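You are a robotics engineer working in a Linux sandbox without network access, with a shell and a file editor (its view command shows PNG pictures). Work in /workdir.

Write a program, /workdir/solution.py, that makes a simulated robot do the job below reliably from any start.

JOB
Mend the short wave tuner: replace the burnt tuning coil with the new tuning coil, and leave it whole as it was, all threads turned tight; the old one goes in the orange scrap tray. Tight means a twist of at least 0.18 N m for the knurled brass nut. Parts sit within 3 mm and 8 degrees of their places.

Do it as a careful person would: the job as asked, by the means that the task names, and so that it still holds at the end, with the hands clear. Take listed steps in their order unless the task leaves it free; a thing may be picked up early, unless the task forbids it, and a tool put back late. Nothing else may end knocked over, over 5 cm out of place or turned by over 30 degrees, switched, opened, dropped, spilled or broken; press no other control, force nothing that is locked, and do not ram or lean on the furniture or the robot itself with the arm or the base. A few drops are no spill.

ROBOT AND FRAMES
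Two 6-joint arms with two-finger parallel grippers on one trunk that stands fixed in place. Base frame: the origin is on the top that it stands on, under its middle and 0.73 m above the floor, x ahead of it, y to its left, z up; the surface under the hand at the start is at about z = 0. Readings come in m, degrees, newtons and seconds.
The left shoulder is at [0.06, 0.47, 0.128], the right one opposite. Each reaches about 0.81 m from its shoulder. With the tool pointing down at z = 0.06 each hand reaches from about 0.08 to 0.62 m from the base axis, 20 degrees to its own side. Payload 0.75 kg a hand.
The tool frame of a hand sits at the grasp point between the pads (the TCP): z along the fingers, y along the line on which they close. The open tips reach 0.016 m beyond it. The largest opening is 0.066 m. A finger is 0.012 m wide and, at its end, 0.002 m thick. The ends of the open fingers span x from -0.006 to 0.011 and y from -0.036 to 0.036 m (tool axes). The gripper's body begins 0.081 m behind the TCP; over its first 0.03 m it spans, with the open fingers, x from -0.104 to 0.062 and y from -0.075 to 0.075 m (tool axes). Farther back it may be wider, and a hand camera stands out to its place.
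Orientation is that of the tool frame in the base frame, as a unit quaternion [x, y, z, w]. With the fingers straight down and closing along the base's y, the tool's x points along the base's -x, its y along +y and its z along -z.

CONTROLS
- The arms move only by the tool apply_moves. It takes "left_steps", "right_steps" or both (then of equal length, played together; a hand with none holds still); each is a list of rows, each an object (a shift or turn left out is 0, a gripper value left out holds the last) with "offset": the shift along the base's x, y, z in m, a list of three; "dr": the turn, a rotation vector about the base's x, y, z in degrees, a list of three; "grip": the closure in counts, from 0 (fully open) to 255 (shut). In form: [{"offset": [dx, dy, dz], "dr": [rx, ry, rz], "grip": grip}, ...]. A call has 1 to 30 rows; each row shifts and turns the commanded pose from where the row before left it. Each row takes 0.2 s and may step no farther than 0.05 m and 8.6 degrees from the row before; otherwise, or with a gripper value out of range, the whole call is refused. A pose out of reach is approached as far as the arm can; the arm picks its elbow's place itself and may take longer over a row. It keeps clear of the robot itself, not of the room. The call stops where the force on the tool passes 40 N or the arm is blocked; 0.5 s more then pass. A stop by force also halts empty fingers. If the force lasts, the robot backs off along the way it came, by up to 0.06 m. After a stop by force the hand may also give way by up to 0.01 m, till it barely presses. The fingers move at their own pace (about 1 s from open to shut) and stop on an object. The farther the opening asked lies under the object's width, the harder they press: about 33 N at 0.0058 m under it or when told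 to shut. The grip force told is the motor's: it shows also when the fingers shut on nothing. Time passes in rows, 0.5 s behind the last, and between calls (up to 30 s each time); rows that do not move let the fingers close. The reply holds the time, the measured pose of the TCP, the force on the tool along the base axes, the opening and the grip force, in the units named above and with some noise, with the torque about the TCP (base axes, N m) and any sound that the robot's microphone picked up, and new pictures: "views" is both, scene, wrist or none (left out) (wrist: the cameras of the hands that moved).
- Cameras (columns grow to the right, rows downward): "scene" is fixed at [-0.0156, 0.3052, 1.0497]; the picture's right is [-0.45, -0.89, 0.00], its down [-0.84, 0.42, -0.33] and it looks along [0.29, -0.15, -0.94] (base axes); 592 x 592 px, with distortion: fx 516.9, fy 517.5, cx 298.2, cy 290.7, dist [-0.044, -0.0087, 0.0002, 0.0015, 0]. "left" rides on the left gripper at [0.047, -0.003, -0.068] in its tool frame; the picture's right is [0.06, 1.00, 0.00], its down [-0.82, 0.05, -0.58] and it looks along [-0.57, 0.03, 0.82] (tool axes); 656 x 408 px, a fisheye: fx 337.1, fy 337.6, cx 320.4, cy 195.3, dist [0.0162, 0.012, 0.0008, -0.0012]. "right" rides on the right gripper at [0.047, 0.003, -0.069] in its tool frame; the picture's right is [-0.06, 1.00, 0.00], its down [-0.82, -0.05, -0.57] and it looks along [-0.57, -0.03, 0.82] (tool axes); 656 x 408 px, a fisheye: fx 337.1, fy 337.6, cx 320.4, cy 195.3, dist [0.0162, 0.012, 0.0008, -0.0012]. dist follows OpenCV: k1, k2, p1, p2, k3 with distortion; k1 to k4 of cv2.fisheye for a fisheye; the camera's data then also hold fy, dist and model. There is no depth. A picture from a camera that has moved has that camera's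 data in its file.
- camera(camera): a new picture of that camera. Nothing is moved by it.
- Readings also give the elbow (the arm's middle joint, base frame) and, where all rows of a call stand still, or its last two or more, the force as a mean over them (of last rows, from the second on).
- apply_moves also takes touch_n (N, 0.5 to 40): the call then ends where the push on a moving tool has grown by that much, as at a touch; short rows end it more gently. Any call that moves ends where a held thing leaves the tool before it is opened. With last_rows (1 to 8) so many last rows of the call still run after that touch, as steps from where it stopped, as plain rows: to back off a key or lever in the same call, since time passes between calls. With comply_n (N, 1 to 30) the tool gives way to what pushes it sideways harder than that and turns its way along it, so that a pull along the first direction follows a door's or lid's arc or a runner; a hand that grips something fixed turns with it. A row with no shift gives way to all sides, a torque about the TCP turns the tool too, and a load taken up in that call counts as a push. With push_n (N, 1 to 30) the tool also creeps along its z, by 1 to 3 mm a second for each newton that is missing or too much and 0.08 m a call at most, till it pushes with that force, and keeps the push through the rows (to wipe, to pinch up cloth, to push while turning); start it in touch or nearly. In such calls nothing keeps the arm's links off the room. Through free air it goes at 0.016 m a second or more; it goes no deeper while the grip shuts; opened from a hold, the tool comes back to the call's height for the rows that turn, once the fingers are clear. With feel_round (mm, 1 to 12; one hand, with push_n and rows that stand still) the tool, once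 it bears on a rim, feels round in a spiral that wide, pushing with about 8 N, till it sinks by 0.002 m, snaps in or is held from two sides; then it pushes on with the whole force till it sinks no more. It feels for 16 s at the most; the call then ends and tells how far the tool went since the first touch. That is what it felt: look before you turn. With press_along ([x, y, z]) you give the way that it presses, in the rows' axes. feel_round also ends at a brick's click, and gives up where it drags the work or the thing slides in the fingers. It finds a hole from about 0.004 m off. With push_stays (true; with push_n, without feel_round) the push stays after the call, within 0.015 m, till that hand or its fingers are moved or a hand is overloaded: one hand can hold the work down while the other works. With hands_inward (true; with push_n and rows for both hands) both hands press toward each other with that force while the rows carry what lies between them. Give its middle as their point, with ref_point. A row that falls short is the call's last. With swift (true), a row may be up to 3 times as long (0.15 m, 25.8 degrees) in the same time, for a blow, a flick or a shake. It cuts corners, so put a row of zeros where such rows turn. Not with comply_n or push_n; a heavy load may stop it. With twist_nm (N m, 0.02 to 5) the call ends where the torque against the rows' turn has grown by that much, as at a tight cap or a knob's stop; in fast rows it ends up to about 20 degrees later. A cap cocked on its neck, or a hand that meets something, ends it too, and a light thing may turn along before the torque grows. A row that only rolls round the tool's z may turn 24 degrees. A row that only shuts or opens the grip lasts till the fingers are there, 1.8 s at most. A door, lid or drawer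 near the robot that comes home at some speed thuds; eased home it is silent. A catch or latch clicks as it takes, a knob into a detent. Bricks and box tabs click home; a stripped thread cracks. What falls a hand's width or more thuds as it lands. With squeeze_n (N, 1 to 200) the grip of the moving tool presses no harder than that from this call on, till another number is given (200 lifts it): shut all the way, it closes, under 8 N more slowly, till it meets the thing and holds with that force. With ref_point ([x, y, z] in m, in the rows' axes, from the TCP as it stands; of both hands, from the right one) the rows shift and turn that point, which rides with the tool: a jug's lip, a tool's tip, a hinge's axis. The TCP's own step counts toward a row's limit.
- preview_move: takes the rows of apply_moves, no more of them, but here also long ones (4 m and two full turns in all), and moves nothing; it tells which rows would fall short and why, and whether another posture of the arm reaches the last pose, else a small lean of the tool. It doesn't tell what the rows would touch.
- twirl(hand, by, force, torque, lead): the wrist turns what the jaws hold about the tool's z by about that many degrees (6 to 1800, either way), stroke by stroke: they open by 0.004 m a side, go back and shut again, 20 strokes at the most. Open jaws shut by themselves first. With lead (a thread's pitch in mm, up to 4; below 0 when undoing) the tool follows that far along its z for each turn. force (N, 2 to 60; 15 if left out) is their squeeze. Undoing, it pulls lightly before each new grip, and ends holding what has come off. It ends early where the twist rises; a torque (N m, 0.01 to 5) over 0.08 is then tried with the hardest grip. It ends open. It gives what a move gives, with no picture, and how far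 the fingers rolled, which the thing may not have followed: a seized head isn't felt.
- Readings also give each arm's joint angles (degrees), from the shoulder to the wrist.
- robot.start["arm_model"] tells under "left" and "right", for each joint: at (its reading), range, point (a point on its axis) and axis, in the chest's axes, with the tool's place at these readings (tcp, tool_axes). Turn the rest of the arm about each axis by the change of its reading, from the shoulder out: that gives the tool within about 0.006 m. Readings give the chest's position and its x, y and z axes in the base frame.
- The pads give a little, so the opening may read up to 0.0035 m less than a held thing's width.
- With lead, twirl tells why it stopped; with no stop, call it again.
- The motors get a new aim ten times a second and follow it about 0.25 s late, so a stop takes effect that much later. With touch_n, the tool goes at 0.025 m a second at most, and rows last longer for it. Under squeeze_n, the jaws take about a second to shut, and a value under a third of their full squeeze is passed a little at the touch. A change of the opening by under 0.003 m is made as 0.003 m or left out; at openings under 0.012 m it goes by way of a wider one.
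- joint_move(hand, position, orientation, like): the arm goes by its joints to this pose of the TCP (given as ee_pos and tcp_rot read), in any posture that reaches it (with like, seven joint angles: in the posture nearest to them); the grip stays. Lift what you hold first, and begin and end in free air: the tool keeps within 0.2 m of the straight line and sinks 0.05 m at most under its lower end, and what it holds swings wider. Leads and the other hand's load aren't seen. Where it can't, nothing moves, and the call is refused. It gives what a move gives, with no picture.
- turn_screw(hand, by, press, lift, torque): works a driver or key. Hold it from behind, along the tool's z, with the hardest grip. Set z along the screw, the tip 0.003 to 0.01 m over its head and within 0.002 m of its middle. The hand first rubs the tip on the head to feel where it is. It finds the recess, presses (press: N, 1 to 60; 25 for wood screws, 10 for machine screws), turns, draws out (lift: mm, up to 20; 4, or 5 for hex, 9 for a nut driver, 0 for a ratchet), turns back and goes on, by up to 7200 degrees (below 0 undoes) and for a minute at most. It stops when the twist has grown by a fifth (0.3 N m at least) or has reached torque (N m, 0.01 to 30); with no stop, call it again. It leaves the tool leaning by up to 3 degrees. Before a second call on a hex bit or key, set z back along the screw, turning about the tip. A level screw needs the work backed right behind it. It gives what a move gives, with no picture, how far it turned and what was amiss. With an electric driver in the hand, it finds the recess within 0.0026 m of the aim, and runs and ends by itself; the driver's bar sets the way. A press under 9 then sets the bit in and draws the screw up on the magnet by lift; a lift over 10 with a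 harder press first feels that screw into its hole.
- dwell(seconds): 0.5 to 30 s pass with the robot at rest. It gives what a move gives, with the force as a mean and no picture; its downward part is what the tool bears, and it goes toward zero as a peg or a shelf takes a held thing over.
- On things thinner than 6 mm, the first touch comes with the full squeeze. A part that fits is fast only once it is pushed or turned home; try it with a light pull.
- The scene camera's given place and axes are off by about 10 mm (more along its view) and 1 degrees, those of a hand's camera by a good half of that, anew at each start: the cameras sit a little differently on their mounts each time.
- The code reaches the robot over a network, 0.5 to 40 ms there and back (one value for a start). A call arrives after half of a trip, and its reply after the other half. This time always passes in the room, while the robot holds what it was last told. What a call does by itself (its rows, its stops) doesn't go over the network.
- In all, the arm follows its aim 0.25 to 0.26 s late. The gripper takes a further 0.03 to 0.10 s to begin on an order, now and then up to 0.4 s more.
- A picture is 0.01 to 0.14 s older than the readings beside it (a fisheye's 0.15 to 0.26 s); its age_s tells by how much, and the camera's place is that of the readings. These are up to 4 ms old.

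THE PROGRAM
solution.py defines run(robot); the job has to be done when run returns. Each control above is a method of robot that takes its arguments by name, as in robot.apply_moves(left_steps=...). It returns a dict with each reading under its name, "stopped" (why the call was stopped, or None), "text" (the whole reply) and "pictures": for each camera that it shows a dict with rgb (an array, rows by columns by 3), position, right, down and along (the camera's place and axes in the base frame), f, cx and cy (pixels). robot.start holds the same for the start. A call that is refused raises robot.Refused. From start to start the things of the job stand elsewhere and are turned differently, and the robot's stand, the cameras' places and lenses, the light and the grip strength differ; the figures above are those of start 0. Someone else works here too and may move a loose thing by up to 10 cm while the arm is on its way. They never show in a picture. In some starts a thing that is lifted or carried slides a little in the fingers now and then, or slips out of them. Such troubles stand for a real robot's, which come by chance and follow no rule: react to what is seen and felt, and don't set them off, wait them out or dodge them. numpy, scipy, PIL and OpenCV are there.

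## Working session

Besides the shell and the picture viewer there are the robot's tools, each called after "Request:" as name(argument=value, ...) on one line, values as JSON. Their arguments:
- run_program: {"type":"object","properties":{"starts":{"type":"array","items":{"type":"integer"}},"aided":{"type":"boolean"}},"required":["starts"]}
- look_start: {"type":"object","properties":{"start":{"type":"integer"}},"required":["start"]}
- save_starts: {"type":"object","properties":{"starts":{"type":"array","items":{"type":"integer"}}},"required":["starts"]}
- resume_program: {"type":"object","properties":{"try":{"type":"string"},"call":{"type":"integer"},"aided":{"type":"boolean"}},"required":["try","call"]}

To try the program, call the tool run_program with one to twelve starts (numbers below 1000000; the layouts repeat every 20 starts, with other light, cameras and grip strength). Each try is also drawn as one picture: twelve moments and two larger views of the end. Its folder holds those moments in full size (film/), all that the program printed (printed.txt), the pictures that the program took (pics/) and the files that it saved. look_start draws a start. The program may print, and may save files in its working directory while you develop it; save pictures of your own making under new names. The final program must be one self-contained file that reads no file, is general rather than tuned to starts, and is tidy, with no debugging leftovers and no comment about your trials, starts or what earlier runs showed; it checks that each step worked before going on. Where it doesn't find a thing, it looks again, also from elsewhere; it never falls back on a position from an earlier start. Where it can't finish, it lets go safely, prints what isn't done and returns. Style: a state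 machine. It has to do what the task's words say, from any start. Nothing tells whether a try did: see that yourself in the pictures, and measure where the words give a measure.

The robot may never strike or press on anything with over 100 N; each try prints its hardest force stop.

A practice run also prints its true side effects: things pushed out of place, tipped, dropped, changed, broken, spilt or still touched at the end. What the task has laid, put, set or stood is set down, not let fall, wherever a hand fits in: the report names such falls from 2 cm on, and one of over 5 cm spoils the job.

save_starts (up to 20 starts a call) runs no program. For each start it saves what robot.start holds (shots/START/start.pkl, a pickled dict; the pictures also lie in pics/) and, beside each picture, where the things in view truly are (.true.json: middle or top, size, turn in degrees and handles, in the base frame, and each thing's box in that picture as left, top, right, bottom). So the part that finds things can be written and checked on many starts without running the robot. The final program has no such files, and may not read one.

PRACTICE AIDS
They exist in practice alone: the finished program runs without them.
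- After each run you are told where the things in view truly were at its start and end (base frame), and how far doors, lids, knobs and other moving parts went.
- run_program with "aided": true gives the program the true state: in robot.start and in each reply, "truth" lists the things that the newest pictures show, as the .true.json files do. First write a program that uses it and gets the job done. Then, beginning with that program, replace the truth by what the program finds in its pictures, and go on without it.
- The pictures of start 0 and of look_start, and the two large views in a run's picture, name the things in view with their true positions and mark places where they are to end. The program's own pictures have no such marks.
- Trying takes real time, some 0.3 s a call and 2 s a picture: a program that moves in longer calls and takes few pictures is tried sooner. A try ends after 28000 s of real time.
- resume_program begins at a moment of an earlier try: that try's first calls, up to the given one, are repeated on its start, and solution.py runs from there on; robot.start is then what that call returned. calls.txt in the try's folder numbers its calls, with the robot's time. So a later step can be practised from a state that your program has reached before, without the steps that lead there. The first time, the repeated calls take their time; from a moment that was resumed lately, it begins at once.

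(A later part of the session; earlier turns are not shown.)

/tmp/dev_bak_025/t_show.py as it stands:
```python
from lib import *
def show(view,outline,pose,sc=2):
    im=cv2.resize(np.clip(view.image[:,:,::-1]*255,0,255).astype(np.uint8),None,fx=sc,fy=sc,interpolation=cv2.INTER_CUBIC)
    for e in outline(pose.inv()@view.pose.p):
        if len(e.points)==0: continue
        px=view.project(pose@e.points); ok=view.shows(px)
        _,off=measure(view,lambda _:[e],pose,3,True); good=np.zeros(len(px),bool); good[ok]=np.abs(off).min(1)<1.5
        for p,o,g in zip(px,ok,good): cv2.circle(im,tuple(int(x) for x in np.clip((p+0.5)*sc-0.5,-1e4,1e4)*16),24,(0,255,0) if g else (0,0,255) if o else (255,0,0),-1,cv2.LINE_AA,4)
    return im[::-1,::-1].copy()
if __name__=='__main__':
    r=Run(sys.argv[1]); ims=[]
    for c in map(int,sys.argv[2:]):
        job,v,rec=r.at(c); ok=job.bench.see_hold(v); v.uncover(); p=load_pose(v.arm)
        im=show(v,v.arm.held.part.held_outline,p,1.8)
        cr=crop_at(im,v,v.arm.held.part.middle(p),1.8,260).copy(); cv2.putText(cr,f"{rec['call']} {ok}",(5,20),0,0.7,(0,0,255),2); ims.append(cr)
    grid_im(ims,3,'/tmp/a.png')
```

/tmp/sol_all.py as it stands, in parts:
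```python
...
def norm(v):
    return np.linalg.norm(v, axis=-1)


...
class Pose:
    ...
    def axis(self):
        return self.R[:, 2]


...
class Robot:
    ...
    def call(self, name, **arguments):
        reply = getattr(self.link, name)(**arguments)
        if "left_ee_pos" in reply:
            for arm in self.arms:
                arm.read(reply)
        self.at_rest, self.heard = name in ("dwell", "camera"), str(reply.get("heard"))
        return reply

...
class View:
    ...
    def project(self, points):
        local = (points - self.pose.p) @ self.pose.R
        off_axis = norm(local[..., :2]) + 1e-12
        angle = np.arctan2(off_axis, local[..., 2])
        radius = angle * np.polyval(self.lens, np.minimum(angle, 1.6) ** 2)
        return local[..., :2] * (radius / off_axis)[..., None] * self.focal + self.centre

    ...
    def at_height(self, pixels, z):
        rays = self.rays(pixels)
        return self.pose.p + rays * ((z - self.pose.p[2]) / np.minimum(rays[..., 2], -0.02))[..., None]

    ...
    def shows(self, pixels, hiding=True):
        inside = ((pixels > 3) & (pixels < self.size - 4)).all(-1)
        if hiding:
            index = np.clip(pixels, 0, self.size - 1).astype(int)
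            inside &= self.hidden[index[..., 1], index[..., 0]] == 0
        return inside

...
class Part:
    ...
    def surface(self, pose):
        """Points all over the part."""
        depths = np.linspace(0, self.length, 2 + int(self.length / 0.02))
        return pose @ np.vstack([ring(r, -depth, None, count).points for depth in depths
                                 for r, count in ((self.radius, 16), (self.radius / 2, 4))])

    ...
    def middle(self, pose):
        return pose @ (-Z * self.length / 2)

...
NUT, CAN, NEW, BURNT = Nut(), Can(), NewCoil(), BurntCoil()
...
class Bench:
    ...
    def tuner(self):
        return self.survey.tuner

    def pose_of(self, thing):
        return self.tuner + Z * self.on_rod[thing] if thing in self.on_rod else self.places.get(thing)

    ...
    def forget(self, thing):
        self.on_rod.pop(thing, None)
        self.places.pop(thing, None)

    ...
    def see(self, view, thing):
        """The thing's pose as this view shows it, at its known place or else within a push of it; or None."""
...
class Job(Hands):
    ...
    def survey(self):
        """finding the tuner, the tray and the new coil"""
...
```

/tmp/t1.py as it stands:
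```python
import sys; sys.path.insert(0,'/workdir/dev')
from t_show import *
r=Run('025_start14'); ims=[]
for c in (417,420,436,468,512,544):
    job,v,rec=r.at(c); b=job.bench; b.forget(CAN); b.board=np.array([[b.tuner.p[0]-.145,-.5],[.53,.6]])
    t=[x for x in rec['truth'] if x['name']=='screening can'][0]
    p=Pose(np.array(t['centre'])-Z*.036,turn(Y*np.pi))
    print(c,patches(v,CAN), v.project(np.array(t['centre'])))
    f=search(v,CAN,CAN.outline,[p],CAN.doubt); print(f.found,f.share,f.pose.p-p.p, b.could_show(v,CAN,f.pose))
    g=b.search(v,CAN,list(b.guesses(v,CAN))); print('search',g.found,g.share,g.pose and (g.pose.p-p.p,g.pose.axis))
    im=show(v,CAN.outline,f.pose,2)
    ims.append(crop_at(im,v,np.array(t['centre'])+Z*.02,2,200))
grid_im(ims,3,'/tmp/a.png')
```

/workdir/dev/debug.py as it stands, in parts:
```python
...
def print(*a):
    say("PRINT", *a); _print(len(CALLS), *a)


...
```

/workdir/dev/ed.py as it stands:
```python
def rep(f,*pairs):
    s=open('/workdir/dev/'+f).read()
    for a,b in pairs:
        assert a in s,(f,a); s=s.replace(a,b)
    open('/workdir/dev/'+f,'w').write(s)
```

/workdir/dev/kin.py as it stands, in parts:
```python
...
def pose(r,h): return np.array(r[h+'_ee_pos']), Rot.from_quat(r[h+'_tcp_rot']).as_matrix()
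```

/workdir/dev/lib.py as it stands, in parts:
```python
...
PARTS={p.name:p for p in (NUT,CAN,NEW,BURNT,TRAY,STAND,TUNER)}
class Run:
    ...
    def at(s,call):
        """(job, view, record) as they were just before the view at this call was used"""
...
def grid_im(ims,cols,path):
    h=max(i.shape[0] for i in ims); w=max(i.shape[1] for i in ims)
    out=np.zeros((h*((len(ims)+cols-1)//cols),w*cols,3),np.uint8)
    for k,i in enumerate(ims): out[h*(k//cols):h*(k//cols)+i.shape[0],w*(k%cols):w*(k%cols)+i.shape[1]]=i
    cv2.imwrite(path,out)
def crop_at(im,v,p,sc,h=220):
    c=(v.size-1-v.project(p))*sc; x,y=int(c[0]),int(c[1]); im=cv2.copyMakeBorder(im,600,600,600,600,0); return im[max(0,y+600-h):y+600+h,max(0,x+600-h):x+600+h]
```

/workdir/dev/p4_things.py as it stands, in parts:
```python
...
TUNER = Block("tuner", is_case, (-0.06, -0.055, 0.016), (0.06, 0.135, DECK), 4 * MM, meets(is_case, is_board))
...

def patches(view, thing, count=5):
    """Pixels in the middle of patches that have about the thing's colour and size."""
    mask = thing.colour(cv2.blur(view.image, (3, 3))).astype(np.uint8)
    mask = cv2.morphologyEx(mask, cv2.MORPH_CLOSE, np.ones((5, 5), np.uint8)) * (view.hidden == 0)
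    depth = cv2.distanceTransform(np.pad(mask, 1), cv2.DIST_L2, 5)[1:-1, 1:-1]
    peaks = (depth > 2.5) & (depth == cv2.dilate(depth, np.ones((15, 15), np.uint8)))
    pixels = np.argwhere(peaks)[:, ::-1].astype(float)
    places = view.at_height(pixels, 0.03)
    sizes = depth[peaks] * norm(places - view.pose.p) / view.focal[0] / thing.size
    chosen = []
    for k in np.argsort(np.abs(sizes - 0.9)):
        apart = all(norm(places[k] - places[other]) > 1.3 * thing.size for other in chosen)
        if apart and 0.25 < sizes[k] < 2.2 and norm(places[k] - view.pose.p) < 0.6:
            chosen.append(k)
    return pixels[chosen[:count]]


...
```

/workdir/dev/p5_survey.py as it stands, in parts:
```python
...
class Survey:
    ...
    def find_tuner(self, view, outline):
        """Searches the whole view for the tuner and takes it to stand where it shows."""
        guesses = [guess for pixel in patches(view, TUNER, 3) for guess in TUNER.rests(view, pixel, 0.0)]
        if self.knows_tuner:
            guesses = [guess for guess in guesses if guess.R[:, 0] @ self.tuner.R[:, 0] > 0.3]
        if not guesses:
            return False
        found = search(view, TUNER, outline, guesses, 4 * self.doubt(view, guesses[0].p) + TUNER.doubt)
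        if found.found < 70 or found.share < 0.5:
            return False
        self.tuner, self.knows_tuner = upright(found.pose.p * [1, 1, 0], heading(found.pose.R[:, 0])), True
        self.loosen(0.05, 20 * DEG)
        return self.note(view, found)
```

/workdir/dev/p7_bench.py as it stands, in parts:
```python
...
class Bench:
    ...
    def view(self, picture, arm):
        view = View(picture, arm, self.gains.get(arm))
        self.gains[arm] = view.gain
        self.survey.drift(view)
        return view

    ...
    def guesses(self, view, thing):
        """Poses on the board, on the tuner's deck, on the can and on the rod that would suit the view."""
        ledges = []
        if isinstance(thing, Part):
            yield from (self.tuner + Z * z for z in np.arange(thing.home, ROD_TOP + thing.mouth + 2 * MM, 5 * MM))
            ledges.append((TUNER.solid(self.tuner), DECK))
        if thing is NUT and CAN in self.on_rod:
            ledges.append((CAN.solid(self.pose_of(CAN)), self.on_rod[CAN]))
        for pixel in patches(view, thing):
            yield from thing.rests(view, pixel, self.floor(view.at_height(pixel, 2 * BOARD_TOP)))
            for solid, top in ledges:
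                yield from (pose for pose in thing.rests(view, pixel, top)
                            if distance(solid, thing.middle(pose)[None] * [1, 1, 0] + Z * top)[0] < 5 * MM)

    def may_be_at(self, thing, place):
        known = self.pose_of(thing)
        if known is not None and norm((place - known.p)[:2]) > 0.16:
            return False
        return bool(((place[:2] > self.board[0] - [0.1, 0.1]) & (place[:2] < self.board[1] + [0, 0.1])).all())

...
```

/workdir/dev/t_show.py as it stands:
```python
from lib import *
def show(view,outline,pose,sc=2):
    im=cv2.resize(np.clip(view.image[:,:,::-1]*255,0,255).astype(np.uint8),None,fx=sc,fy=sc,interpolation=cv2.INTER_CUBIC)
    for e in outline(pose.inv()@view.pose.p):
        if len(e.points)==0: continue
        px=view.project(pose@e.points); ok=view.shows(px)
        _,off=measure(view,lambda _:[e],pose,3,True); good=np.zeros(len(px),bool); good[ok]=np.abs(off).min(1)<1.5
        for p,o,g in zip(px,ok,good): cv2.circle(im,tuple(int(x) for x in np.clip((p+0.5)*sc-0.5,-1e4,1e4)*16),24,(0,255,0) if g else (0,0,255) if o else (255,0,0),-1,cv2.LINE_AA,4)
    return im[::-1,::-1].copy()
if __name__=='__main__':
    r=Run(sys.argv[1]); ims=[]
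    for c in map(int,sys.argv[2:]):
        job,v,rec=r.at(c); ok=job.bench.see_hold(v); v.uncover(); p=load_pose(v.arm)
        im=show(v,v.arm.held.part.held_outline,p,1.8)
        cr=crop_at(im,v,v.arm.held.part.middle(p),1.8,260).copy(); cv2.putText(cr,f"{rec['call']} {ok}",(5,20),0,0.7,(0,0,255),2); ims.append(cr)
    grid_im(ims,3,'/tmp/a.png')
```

```bash
cd /workdir/dev; python3 - <<'E'
from ed import rep
rep('p4_things.py',('''def patches(view, thing, count=5):
    """Pixels in the middle of patches that have about the thing's colour and size."""''','''def patches(view, thing):
    """Pixels in the middle of patches that have the thing's colour, those of about its size first."""'''),
('''    return pixels[chosen[:count]]''','''    return pixels[chosen]'''))
rep('p5_survey.py',('patches(view, TUNER, 3)','patches(view, TUNER)[:3]'))
rep('p7_bench.py',('''        for pixel in patches(view, thing):
''','''        for pixel in [pixel for pixel in patches(view, thing) if self.may_be_at(thing, view.at_height(pixel, 0.04))][:8]:
'''))
E
sed -i 's/print(c,patches(v,CAN), v.project.*/import time; t0=time.time(); print(c,[tuple(p) for p in patches(v,CAN) if b.may_be_at(CAN,v.at_height(p,.04))], v.project(np.array(t["centre"])))/; s/print(.search.,/print(round(time.time()-t0,1),/' /tmp/t1.py; python3 /tmp/t1.py | sed 's/np.float64//g'
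```

```text
417 [((602.0), (181.0)), ((32.0), (48.0)), ((628.0), (166.0)), ((362.0), (296.0)), ((401.0), (279.0)), ((343.0), (111.0)), ((188.0), (265.0)), ((166.0), (116.0)), ((297.0), (80.0))] [312.63 108.18]
72 0.6666666666666666 [-0.01  0.   -0.  ] True
0.8 97 0.7637795275590551 (array([-0.01,  0.  ,  0.  ]), array([ 0.01, -0.01, -1.  ]))
420 [((297.0), (266.0)), ((160.0), (31.0)), ((123.0), (117.0)), ((126.0), (76.0)), ((203.0), (33.0)), ((634.0), (31.0)), ((310.0), (117.0)), ((69.0), (34.0)), ((240.0), (253.0)), ((197.0), (246.0)), ((586.0), (14.0)), ((33.0), (97.0)), ((64.0), (129.0))] [305.   103.48]
70 0.6422018348623854 [-0.01  0.    0.  ] True
1.1 70 0.6422018348623854 (array([-0.01,  0.  ,  0.  ]), array([ 0.02, -0.  , -1.  ]))
436 [((617.0), (38.0)), ((26.0), (131.0)), ((422.0), (241.0)), ((172.0), (32.0)), ((59.0), (166.0)), ((70.0), (19.0)), ((355.0), (90.0)), ((533.0), (18.0)), ((184.0), (271.0)), ((125.0), (68.0)), ((597.0), (117.0))] [283.21 203.96]
71 0.6283185840707964 [-0.01  0.02 -0.  ] False
1.1 27 0.4426229508196721 (array([ 0.19, -0.11,  0.03]), array([ 0.01, -1.  ,  0.  ]))
468 [((455.0), (41.0)), ((391.0), (142.0)), ((348.0), (172.0)), ((414.0), (210.0)), ((430.0), (92.0)), ((647.0), (178.0)), ((374.0), (210.0)), ((9.0), (192.0)), ((270.0), (138.0)), ((38.0), (199.0))] [569.87 120.95]
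64 0.5663716814159292 [-0.01  0.01 -0.  ] True
1.1 53 0.39849624060150374 (array([ 0.19, -0.14,  0.03]), array([-0.15, -0.99, -0.01]))
512 [((611.0), (201.0)), ((13.0), (171.0)), ((253.0), (72.0)), ((319.0), (24.0)), ((644.0), (184.0)), ((249.0), (29.0)), ((391.0), (220.0)), ((522.0), (56.0)), ((338.0), (106.0)), ((437.0), (13.0)), ((399.0), (13.0)), ((298.0), (81.0))] [507.59  59.49]
62 0.5535714285714286 [-0.01  0.01 -0.  ] True
1.0 66 0.5892857142857143 (array([-0.01,  0.  , -0.  ]), array([ 0.,  0., -1.]))
544 [((637.0), (208.0)), ((370.0), (396.0)), ((335.0), (255.0)), ((295.0), (296.0)), ((340.0), (378.0)), ((375.0), (188.0)), ((409.0), (308.0)), ((555.0), (128.0)), ((217.0), (403.0)), ((344.0), (402.0)), ((379.0), (339.0)), ((89.0), (75.0))] [534.27 128.11]
61 0.5495495495495496 [-0.01  0.01 -0.  ] True
1.1 61 0.5495495495495496 (array([-0.01,  0.01, -0.  ]), array([ 0.01,  0.01, -1.  ]))
```

```bash
cd /workdir/dev; cat > t_false.py <<'E'
"""t_false.py STEP RUNS... : forget each part and search the view; count false and missed sightings"""
from t_show import *
import lib
TRUE={NUT:"knurled brass nut",CAN:"screening can",NEW:"new tuning coil",BURNT:"burnt tuning coil"}
step=int(sys.argv[1]); ims=[]; stat={}
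for run in sys.argv[2:]:
    r=Run(run); last={}
    for k,rec in enumerate(r.views):
        for t in rec['truth'] or []:
            if 'centre' in t: last[t['name']]=t
        if rec['held'] or rec['call']<20 or k%step: continue
        for part in TRUE:
            job,v,_=r.at(rec['call']); b=job.bench; b.survey.covariance*=0.02
            b.board=np.array([[b.tuner.p[0]-.145,b.tuner.p[1]-.4],[.53,b.tuner.p[1]+.48]])
            known=b.pose_of(part)
            if known is None or (part in (BURNT,CAN) and NUT in b.on_rod) or (part is BURNT and CAN in b.on_rod): continue
            b.forget(part)
            F=[]; pl=lib.plausible; lib.plausible=lambda f:(F.append(f),pl(f))[1]
            p=b.see(v,part); lib.plausible=pl
            mid=part.middle(known); inview=bool(v.shows(v.project(part.surface(known))).mean()>0.85) and norm(mid-v.pose.p)<0.35
            res='none' if p is None else 'ok' if norm(part.middle(p)-mid)<0.015 else 'FALSE'
            if res=='ok' and p.axis@known.axis<0.9: res='turned'
            stat.setdefault((part.name,inview,res),0); stat[part.name,inview,res]+=1
            if res in('FALSE','turned') or (res=='none' and inview):
                print(run,rec['call'],part.name,res,F[-1].found,round(F[-1].share,2),p and (part.middle(p)*1e3).round(),(mid*1e3).round(),flush=True)
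for k in sorted(stat): print(k,stat[k])
E
(OMP_NUM_THREADS=1 timeout 560 python3 t_false.py 2 022_start1 022_start3 023_start12 024_start13 > /tmp/f1.txt 2>&1 &) ; OMP_NUM_THREADS=1 timeout 560 python3 t_false.py 2 022_start4 022_start7 023_start15 025_start19 > /tmp/f2.txt 2>&1; sleep 10; cat /tmp/f1.txt /tmp/f2.txt
```

```text
022_start1 366 new coil none 0 0.0 None [347.  59.  89.]
022_start1 392 nut turned 86 0.83 [215.  88.  17.] [215.  87.  17.]
022_start1 582 nut turned 83 0.8 [243.  54.  17.] [243.  60.  20.]
022_start1 661 new coil none 0 0.0 None [348.  58.  89.]
022_start1 674 new coil none 0 0.0 None [347.  60.  89.]
022_start1 757 new coil none 0 0.0 None [349.  60.  89.]
022_start1 840 new coil none 0 0.0 None [349.  60.  89.]
022_start1 923 new coil none 0 0.0 None [348.  60.  89.]
022_start1 1006 new coil none 0 0.0 None [349.  59.  89.]
022_start1 1090 new coil none 0 0.0 None [349.  59.  89.]
022_start1 1175 new coil none 0 0.0 None [349.  59.  89.]
022_start1 1286 nut turned 86 0.82 [244.  56.  17.] [244.  56.  17.]
022_start1 1327 new coil none 0 0.0 None [349.  59.  89.]
022_start1 1338 new coil none 0 0.0 None [350.  60.  89.]
022_start1 1424 new coil none 0 0.0 None [349.  59.  89.]
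022_start1 1513 new coil none 0 0.0 None [348.  59.  89.]
022_start1 1596 new coil none 0 0.0 None [348.  59.  89.]
022_start1 1680 new coil none 0 0.0 None [348.  60.  89.]
022_start1 1765 new coil none 0 0.0 None [348.  59.  89.]
022_start1 1851 new coil none 0 0.0 None [348.  59.  89.]
022_start1 1962 nut turned 80 0.77 [244.  55.  17.] [243.  58.  17.]
022_start1 1962 can FALSE 29 0.51 [ 456. -335.   37.] [348.  59.  92.]
022_start1 2016 new coil none 0 0.0 None [349.  59.  89.]
022_start1 2070 new coil none 0 0.0 None [350.  59.  89.]
022_start1 2162 new coil none 0 0.0 None [349.  58.  89.]
022_start1 2247 new coil none 0 0.0 None [350.  57.  89.]
022_start1 2334 new coil none 0 0.0 None [350.  58.  89.]
022_start1 2418 new coil none 0 0.0 None [350.  58.  89.]
022_start1 2483 new coil none 0 0.0 None [349.  57.  89.]
022_start1 2569 new coil none 0 0.0 None [351.  56.  89.]
022_start1 2634 nut turned 86 0.83 [244.  55.  17.] [244.  55.  17.]
022_start1 2715 new coil none 0 0.0 None [352.  56.  89.]
022_start1 2772 new coil none 0 0.0 None [352.  56.  89.]
022_start1 2859 new coil none 0 0.0 None [352.  56.  89.]
022_start1 2944 new coil none 0 0.0 None [352.  56.  89.]
022_start1 3034 new coil none 0 0.0 None [353.  56.  89.]
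022_start1 3117 new coil none 0 0.0 None [353.  55.  89.]
022_start1 3202 new coil none 0 0.0 None [353.  54.  89.]
022_start1 3288 new coil none 0 0.0 None [354.  54.  89.]
022_start1 3361 nut turned 84 0.81 [254.  46.  17.] [254.  46.  17.]
022_start1 3380 nut turned 90 0.87 [253.  46.  17.] [254.  46.  18.]
022_start1 3479 new coil none 0 0.0 None [354.  52.  89.]
022_start1 3521 new coil none 0 0.0 None [353.  54.  89.]
022_start1 3608 nut none 0 0.0 None [354.  54. 134.]
022_start1 3608 new coil none 0 0.0 None [354.  54.  89.]
022_start1 3697 new coil none 0 0.0 None [354.  53.  89.]
022_start1 3789 new coil none 0 0.0 None [354.  53.  89.]
022_start1 3887 new coil none 0 0.0 None [354.  51.  89.]
022_start1 3974 new coil none 0 0.0 None [354.  50.  89.]
022_start1 4070 new coil none 0 0.0 None [355.  50.  89.]
022_start1 4137 nut turned 81 0.77 [252.  38.  17.] [249.  46.  17.]
022_start1 4187 nut none 0 0.0 None [356.  50. 140.]
022_start1 4187 new coil none 0 0.0 None [356.  50.  89.]
022_start1 4195 nut FALSE 32 0.6 [341.  55. 142.] [358.  26.  66.]
022_start1 4195 new coil none 0 0.0 None [356.  50.  89.]
022_start1 4202 nut none 0 0.0 None [375.  63.  63.]
022_start1 4202 new coil none 0 0.0 None [356.  50.  89.]
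022_start1 4209 nut none 0 0.0 None [365.  53.  62.]
022_start1 4209 new coil none 0 0.0 None [356.  50.  89.]
022_start1 4216 nut FALSE 40 0.77 [344.  56. 144.] [371.  57.  60.]
022_start1 4216 new coil none 0 0.0 None [356.  50.  89.]
022_start1 4223 nut FALSE 35 0.67 [343.  56. 144.] [369.  55.  59.]
022_start1 4223 new coil none 0 0.0 None [356.  50.  89.]
022_start1 4230 nut FALSE 35 0.7 [343.  56. 144.] [369.  54.  59.]
022_start1 4230 new coil none 0 0.0 None [356.  50.  89.]
022_start1 4237 nut none 0 0.0 None [369.  54.  58.]
022_start1 4237 new coil none 0 0.0 None [356.  50.  89.]
022_start1 4244 nut FALSE 36 0.75 [343.  56. 144.] [369.  54.  58.]
022_start1 4244 new coil none 0 0.0 None [356.  50.  89.]
022_start1 4251 nut FALSE 35 0.71 [343.  56. 144.] [369.  54.  57.]
022_start1 4251 new coil none 0 0.0 None [356.  50.  89.]
022_start1 4258 nut none 0 0.0 None [370.  55.  56.]
022_start1 4258 new coil none 0 0.0 None [356.  50.  89.]
022_start1 4265 nut FALSE 37 0.76 [343.  56. 144.] [371.  54.  56.]
022_start1 4265 new coil none 0 0.0 None [356.  50.  89.]
022_start3 152 new coil FALSE 116 0.73 [265. 213.  28.] [256. 201.  26.]
022_start3 416 new coil none 0 0.0 None [349. -36.  88.]
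022_start3 461 new coil none 0 0.0 None [350. -35.  88.]
022_start3 473 new coil none 0 0.0 None [349. -35.  88.]
022_start3 555 new coil none 0 0.0 None [348. -35.  88.]
022_start3 636 new coil none 0 0.0 None [349. -35.  88.]
022_start3 717 new coil none 0 0.0 None [349. -35.  88.]
022_start3 788 new coil none 0 0.0 None [349. -35.  88.]
023_start12 179 nut FALSE 39 0.53 [ 521. -384.   17.] [156. 159.   7.]
023_start12 207 new coil FALSE 100 0.63 [380. 296.  26.] [377. 281.  29.]
023_start12 245 can none 0 0.0 None [ 242. -110.   46.]
023_start12 275 can none 0 0.0 None [ 242. -109.   47.]
023_start12 275 burnt coil turned 71 0.74 [ 340. -227.   30.] [ 346. -225.   34.]
023_start12 283 new coil FALSE 77 0.89 [447. 218.  27.] [375. 286.  26.]
023_start12 461 burnt coil FALSE 34 0.81 [ 328. -240.   28.] [ 339. -221.   35.]
023_start12 506 burnt coil none 0 0.0 None [ 339. -221.   35.]
023_start12 537 burnt coil FALSE 40 0.55 [ 352. -285.   27.] [ 339. -221.   35.]
023_start12 544 burnt coil FALSE 53 0.55 [ 345. -254.   26.] [ 339. -221.   35.]
023_start12 558 can turned 42 0.98 [245. 209.  38.] [245. 209.  39.]
023_start12 586 burnt coil FALSE 29 0.72 [ 341. -274.   26.] [ 339. -221.   35.]
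023_start12 607 can turned 41 0.95 [245. 209.  38.] [245. 209.  39.]
023_start12 607 burnt coil FALSE 28 0.67 [ 340. -265.   26.] [ 339. -221.   35.]
023_start12 621 burnt coil FALSE 29 0.72 [ 341. -265.   26.] [ 339. -221.   35.]
023_start12 635 can turned 42 0.98 [246. 209.  38.] [245. 209.  39.]
023_start12 649 can turned 41 0.95 [245. 209.  38.] [245. 209.  39.]
023_start12 656 burnt coil FALSE 28 0.7 [ 341. -266.   26.] [ 339. -221.   35.]
024_start13 31 new coil turned 109 0.69 [362. 309.  26.] [361. 302.  27.]
024_start13 158 new coil turned 97 0.61 [362. 314.  26.] [361. 302.  27.]
024_start13 184 new coil turned 103 0.65 [362. 312.  27.] [361. 302.  27.]
024_start13 214 new coil turned 111 0.7 [363. 312.  27.] [361. 302.  27.]
024_start13 221 can FALSE 41 0.57 [550.  52.  38.] [ 240. -166.   47.]
022_start4 202 burnt coil FALSE 35 0.65 [359.  76. 102.] [351.  63.  88.]
022_start4 272 can turned 70 0.62 [475. 120.  47.] [475. 122.  46.]
022_start4 272 burnt coil turned 94 0.97 [ 353. -172.   28.] [ 354. -179.   32.]
022_start4 463 new coil none 0 0.0 None [353.  63.  88.]
022_start4 515 new coil none 0 0.0 None [354.  64.  88.]
022_start4 596 new coil none 0 0.0 None [353.  64.  88.]
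022_start4 678 new coil none 0 0.0 None [353.  64.  88.]
022_start4 758 new coil none 0 0.0 None [353.  65.  88.]
022_start7 326 nut none 0 0.0 None [243.  14.  17.]
022_start7 334 burnt coil FALSE 30 0.64 [ 348. -232.   26.] [ 348. -212.   34.]
022_start7 342 nut none 0 0.0 None [243.  14.  17.]
022_start7 342 burnt coil FALSE 30 0.65 [ 349. -237.   26.] [ 348. -212.   34.]
022_start7 350 burnt coil FALSE 30 0.62 [ 349. -239.   26.] [ 348. -212.   34.]
022_start7 358 nut turned 61 0.58 [245.  12.  23.] [243.  14.  17.]
022_start7 486 nut none 0 0.0 None [243.  14.  17.]
022_start7 486 new coil none 0 0.0 None [345.   9.  88.]
022_start7 542 new coil none 0 0.0 None [345.  10.  88.]
022_start7 556 new coil none 0 0.0 None [344.  12.  88.]
022_start7 644 new coil none 0 0.0 None [344.  13.  88.]
022_start7 731 new coil none 0 0.0 None [344.  13.  88.]
022_start7 817 new coil none 0 0.0 None [344.  13.  88.]
022_start7 893 new coil none 0 0.0 None [344.  12.  88.]
023_start15 23 nut FALSE 41 0.56 [ 369. -515.   23.] [344. -95. 134.]
023_start15 154 can FALSE 46 0.51 [339. 139.  38.] [346. -95.  92.]
023_start15 215 can FALSE 34 0.54 [324. 152.  37.] [ 246. -219.   46.]
023_start15 363 burnt coil turned 82 0.85 [ 350. -330.   26.] [ 346. -338.   27.]
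023_start15 387 burnt coil turned 78 0.81 [ 349. -330.   26.] [ 353. -343.   27.]
023_start15 400 can none 0 0.0 None [ 250. -220.   37.]
023_start15 400 burnt coil turned 30 0.51 [ 346. -343.   32.] [ 349. -338.   28.]
023_start15 407 can none 0 0.0 None [ 248. -221.   39.]
023_start15 460 can turned 56 0.9 [ 450. -262.   36.] [ 452. -262.   37.]
023_start15 467 can turned 61 0.94 [ 451. -262.   37.] [ 449. -262.   37.]
023_start15 530 can turned 64 0.96 [ 450. -262.   36.] [ 450. -261.   38.]
023_start15 544 can turned 63 0.93 [ 450. -262.   36.] [ 451. -262.   38.]
023_start15 558 can turned 59 0.91 [ 450. -262.   36.] [ 450. -262.   37.]
023_start15 565 can turned 60 0.97 [ 451. -262.   36.] [ 449. -262.   37.]
025_start19 328 nut none 0 0.0 None [ 162. -171.    7.]
025_start19 361 can turned 59 0.82 [ 251. -218.   37.] [ 250. -218.   38.]
025_start19 361 burnt coil turned 63 0.64 [ 354. -327.   27.] [ 352. -335.   28.]
025_start19 368 nut none 0 0.0 None [ 163. -170.    7.]
025_start19 442 can none 0 0.0 None [ 247. -218.   47.]
025_start19 442 burnt coil turned 75 0.78 [ 355. -336.   26.] [ 355. -327.   28.]
025_start19 448 can none 0 0.0 None [ 327. -103.   38.]
025_start19 448 burnt coil none 0 0.0 None [ 353. -327.   28.]
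025_start19 457 can none 0 0.0 None [ 327. -103.   38.]
025_start19 463 can none 0 0.0 None [ 288. -190.   38.]
025_start19 549 nut turned 31 0.6 [345. 109.  23.] [346. 109.  23.]
025_start19 549 new coil none 0 0.0 None [348. -92.  89.]
025_start19 625 nut turned 28 0.52 [262. 210.  23.] [265. 207.  23.]
025_start19 632 can FALSE 57 0.53 [ 184. -201.   29.] [348. -92.  93.]
025_start19 659 nut none 0 0.0 None [284. 129.  23.]
025_start19 659 new coil none 0 0.0 None [348. -92.  89.]
025_start19 695 new coil none 0 0.0 None [348. -92.  89.]
025_start19 702 new coil FALSE 32 0.7 [ 308. -275.   26.] [348. -92.  89.]
025_start19 748 new coil none 0 0.0 None [349. -92.  89.]
025_start19 801 new coil none 0 0.0 None [349. -92.  89.]
025_start19 884 new coil none 0 0.0 None [349. -91.  89.]
025_start19 965 new coil none 0 0.0 None [349. -92.  89.]
025_start19 1046 new coil none 0 0.0 None [349. -92.  89.]
('burnt coil', False, 'FALSE') 4
('burnt coil', False, 'none') 39
('burnt coil', np.False_, 'ok') 2
('burnt coil', False, 'turned') 1
('burnt coil', np.True_, 'none') 1
('burnt coil', np.True_, 'ok') 12
('burnt coil', np.True_, 'turned') 5
('can', False, 'FALSE') 3
('can', False, 'none') 33
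('can', False, 'ok') 3
('can', np.False_, 'turned') 1
('can', np.True_, 'none') 6
('can', np.True_, 'ok') 30
('can', np.True_, 'turned') 7
('new coil', False, 'FALSE') 1
('new coil', False, 'none') 56
('new coil', False, 'ok') 9
('new coil', np.True_, 'none') 20
('new coil', np.True_, 'ok') 37
('nut', False, 'FALSE') 1
('nut', False, 'none') 50
('nut', False, 'ok') 2
('nut', np.True_, 'none') 6
('nut', np.True_, 'ok') 64
('nut', np.True_, 'turned') 3
```

```bash
cd /workdir/dev; ./L 025_start19 395 470 150 | grep -v "exert\|roll\|settle\|feel\|coil stand\|scrap tray\|see burnt"; echo ...;  ./L 025_start19 610 720 150 | grep -v "exert\|roll\|settle\|feel\|coil stand\|scrap tray\|see burnt"
```

```text
 395   see nut 72/1.00 [ 161.9 -170.1   13.3]  err [ 3.   1.8 -0.2] tilt 2/0
 395   see can 68/0.53 [ 249.1 -216.    83.8]  err [2.  3.6 2. ] tilt 5/180
 395 STATE put_on_can
 398   see nut 51/0.71 [ 162.7 -170.6   13.2]  err [ 3.8  1.4 -0.3] tilt 1/0
 398   see can 73/0.58 [ 250.2 -215.8   84.2]  err [4.9 4.7 2.4] tilt 6/180
 398 plan can ('right', 0, array([ 51.4,  -2.2, 125. ,   4.5,  53.3, -30.6]))
 401   see can 79/0.63 [ 250.1 -216.6   83.4]  err [4.1 0.7 1.4] tilt 1/180
 406 gripped r w 51.8 up -0.2 tw 0.02 load [ -99.  -125.4   83.4]
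 412   hold True 9 45/0.49 change [0. 0. 0. 0. 0. 0.] err [4.4 0.7 1.9] tilt 1/180
 415   hold True 8 52/0.57 change [ 0.3  0.1 -0.3  0.1  1.  -0. ] err [ 4.3 -1.4 -0.5] tilt 0/180
 415   tuner True 1 95/0.99 rod moved in view [ 0.5 -0.6 -1.3] err [ 4.8 -0.5  0. ] tilt 0/0
 419   hold False 9 13/0.14 change [0. 0. 0. 0. 0. 0.] err [-12.9 -24.2 -24.4] tilt 3/120
 419 PRINT Trouble in putting the can back: the can does not hang as it should
 419 STATE recover
 428   hold False 9 8/0.09 change [0. 0. 0. 0. 0. 0.] err [-12.8 -23.4 -25.1] tilt 4/121
 432   hold False 9 5/0.05 change [0. 0. 0. 0. 0. 0.] err [-13.7 -24.5 -22.7] tilt 1/119
 432   see nut 73/1.00 [ 163.  -171.4   13.8]  err [4.1 0.5 0.3] tilt 2/0
 436 lowered -6.0 r w 51.8 up 0.1 tw -0.04 load [-102.1 -126.2   76. ]
 439 STATE put_on_can
 442   see nut 65/0.90 [ 162.9 -170.2   13.3]  err [ 4.   1.7 -0.2] tilt 1/0
 442   see can 29/0.22 None  
 445   see nut 72/1.00 [ 163.2 -170.3   13.4]  err [ 4.3  1.5 -0.1] tilt 2/0
 445   see can 42/0.60 [ 291.4 -103.    38.2]  err [44.4 87.2  1. ] tilt 90/90
 448   see can 39/0.30 None  
 453   see can 34/0.26 None  
 453 plan can None
 453 plan can None
 453 plan can None
 453 plan can None
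 453 PRINT Trouble in putting the can back: no hand can take the can where it is
 453 STATE recover
 453 STATE put_on_can
 457   see can 34/0.50 [ 290.1 -120.1   38. ]  err [43.1 70.1  1.8] tilt 91/90
 460   see can 43/0.78 [ 266.3 -218.6   38.3]  err [ 5.4 -0.2  1.4] tilt 90/90
 460 plan can ('right', -62, array([ 49.6,  -4.4, 139.9,   5.3,  17.7,  -2. ]))
 463   see can 52/0.40 [ 265.3 -218.6   40.6]  err [ 4.3 -0.1  3.9] tilt 90/90
 469 gripped r w 52.6 up -0.2 tw 0.00 load [ -85.4 -126.4   41.6]
...
 610   hold True 3 74/0.84 change [ 0.7  0.   0.1 -0.1  2.8 -0.1] err [ 3.4 -1.  -1.3] tilt 93/91
 618 lowered -1.6 r w 23.5 up 5.1 tw -0.01 load [-79.4 305.9  21. ]
 621 STATE lay_on_nut
 625   see nut 29/0.40 [263.  210.6  22.7]  err [ 3.7 -2.9  0.7] tilt 89/90
 628   see nut 72/1.00 [261.7 212.2  22.6]  err [ 2.4 -1.3  0.6] tilt 90/90
 628 plan nut ('left', -55, array([ 37.6,  -2.3, 143.8,  62.9,  27.7, -99.5]))
 632   see nut 70/0.97 [261.6 213.5  22.6]  err [2.3 0.1 0.7] tilt 91/90
 635 gripped l w 23.5 up -0.6 tw -0.00 load [-81.9 306.7  23.4]
 642   hold True 3 40/0.75 change [ 0.6 -0.   1.2  0.3 -0.   0.4] err [ 2.6 -0.8  0.2] tilt 90/90
 645   hold False 9 13/0.24 change [0. 0. 0. 0. 0. 0.] err [ 3.7 -1.4  0.8] tilt 1/1
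 645 PRINT Trouble in putting the nut on the rod: the nut does not hang as it should
 645 STATE recover
 649   hold True 3 42/0.76 change [-0.3  0.   0.4 -0.1  0.9 -0.1] err [ 2.9 -0.  -0.8] tilt 89/90
 652 lowered -1.1 l w 23.5 up 7.0 tw 0.03 load [-66.2 225.   21.5]
 655 STATE lay_on_nut
 659   see nut 34/0.47 [280.6 130.5  22.8]  err [ 4.8 -1.4  0.7] tilt 89/90
 662   see nut 72/1.00 [279.7 133.1  22.6]  err [3.5 0.1 0.6] tilt 90/90
 662 plan nut ('left', -55, array([ 68.9,   8.4, 128.9, -59.8,  27. ,  92.6]))
 666   see nut 70/0.97 [279.1 133.5  22.6]  err [2.9 0.5 0.8] tilt 91/90
 669 gripped l w 23.5 up -0.7 tw -0.01 load [-66.1 226.   22.6]
 676   hold True 3 41/0.76 change [ 0.  -0.   1.1  0.1  0.2  0.1] err [ 3.1  0.  -0.6] tilt 90/90
 679   hold False 9 12/0.22 change [0. 0. 0. 0. 0. 0.] err [ 3.2 -1.7 -0. ] tilt 0/1
 679 PRINT Trouble in putting the nut on the rod: the nut does not hang as it should
 679 STATE recover
 683   hold True 3 44/0.77 change [ 0.1  0.   0.6 -0.1  2.8 -0.1] err [ 3.3 -0.5 -1.4] tilt 87/88
 688 lowered -0.9 l w 23.5 up 6.8 tw -0.01 load [-66.2 224.3  21.7]
 691 STATE lay_on_nut
 695   see nut 32/0.44 [279.9 128.9  22.7]  err [ 5.1 -1.9  0.7] tilt 89/90
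 698   see nut 72/1.00 [279.  131.2  22.6]  err [ 3.8 -0.7  0.7] tilt 90/90
 698 plan nut ('left', -55, array([ 69.2,   8.6, 128.7, -60.3,  27.2,  93.8]))
 702   see nut 71/0.97 [278.5 131.9  22.6]  err [ 3.3 -0.1  0.7] tilt 91/90
 705 gripped l w 23.5 up -1.0 tw 0.05 load [-66.9 224.1  23.2]
 712   hold True 3 40/0.77 change [ 0.5 -0.   1.7  0.1  0.8  0.2] err [ 2.8 -0.7 -0.6] tilt 90/90
 715   hold True 3 38/0.72 change [-0.6 -0.   0.9 -0.1  0.6 -0.2] err [ 4.7 -0.5 -1.4] tilt 1/0
 715   tuner True 1 88/0.76 rod moved in view [ 0.9  0.3 -1.1] err [ 4.8 -0.6  0. ] tilt 0/0
 719   hold True 3 45/0.78 change [-0.9 -0.   1.4 -0.3  5.8 -0.3] err [ 5.6 -0.9 -2.7] tilt 6/1
```

```bash
cd /workdir/dev; cat > t_lost.py <<'E'
"""t_lost.py part RUN:call... : forget the part, search, draw"""
from t_show import *
import lib
part=PARTS[sys.argv[1]]; ims=[]
for a in sys.argv[2:]:
    run,c=a.split(':'); job,v,rec=Run(run).at(int(c)); b=job.bench; b.survey.covariance*=0.02
    b.board=np.array([[b.tuner.p[0]-.145,b.tuner.p[1]-.4],[.53,b.tuner.p[1]+.48]]); known=b.pose_of(part); b.forget(part)
    F=[]; pl=lib.plausible; lib.plausible=lambda f:(F.append(f),pl(f))[1]
    p=b.see(v,part); lib.plausible=pl; q=F[-1].pose or known
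    im=show(v,part.outline if F[-1].pose else (lambda e:[]),q,2); im=crop_at(im,v,part.middle(q),2,190).copy()
    cv2.putText(im,f"{a} {F[-1].found}/{F[-1].share:.2f} {p is not None}",(5,20),0,0.55,(0,0,255),2); ims.append(im)
grid_im(ims,4,'/tmp/a.png')
E
python3 t_lost.py "new coil" 024_start13:31 024_start13:158 024_start13:184 024_start13:214 022_start3:152 023_start12:207 023_start12:283 025_start19:702 && cp /tmp/a.png /tmp/b.png; python3 t_lost.py can 022_start1:1962 024_start13:221 023_start15:154 023_start15:215 025_start19:632 023_start12:245 023_start12:275 023_start15:400 023_start15:407 025_start19:442 025_start19:445 022_start4:272 && cp /tmp/a.png /tmp/c.png; python3 t_show.py 025_start19 642 645 679 715 719 && echo ok
```

```text
ok
```

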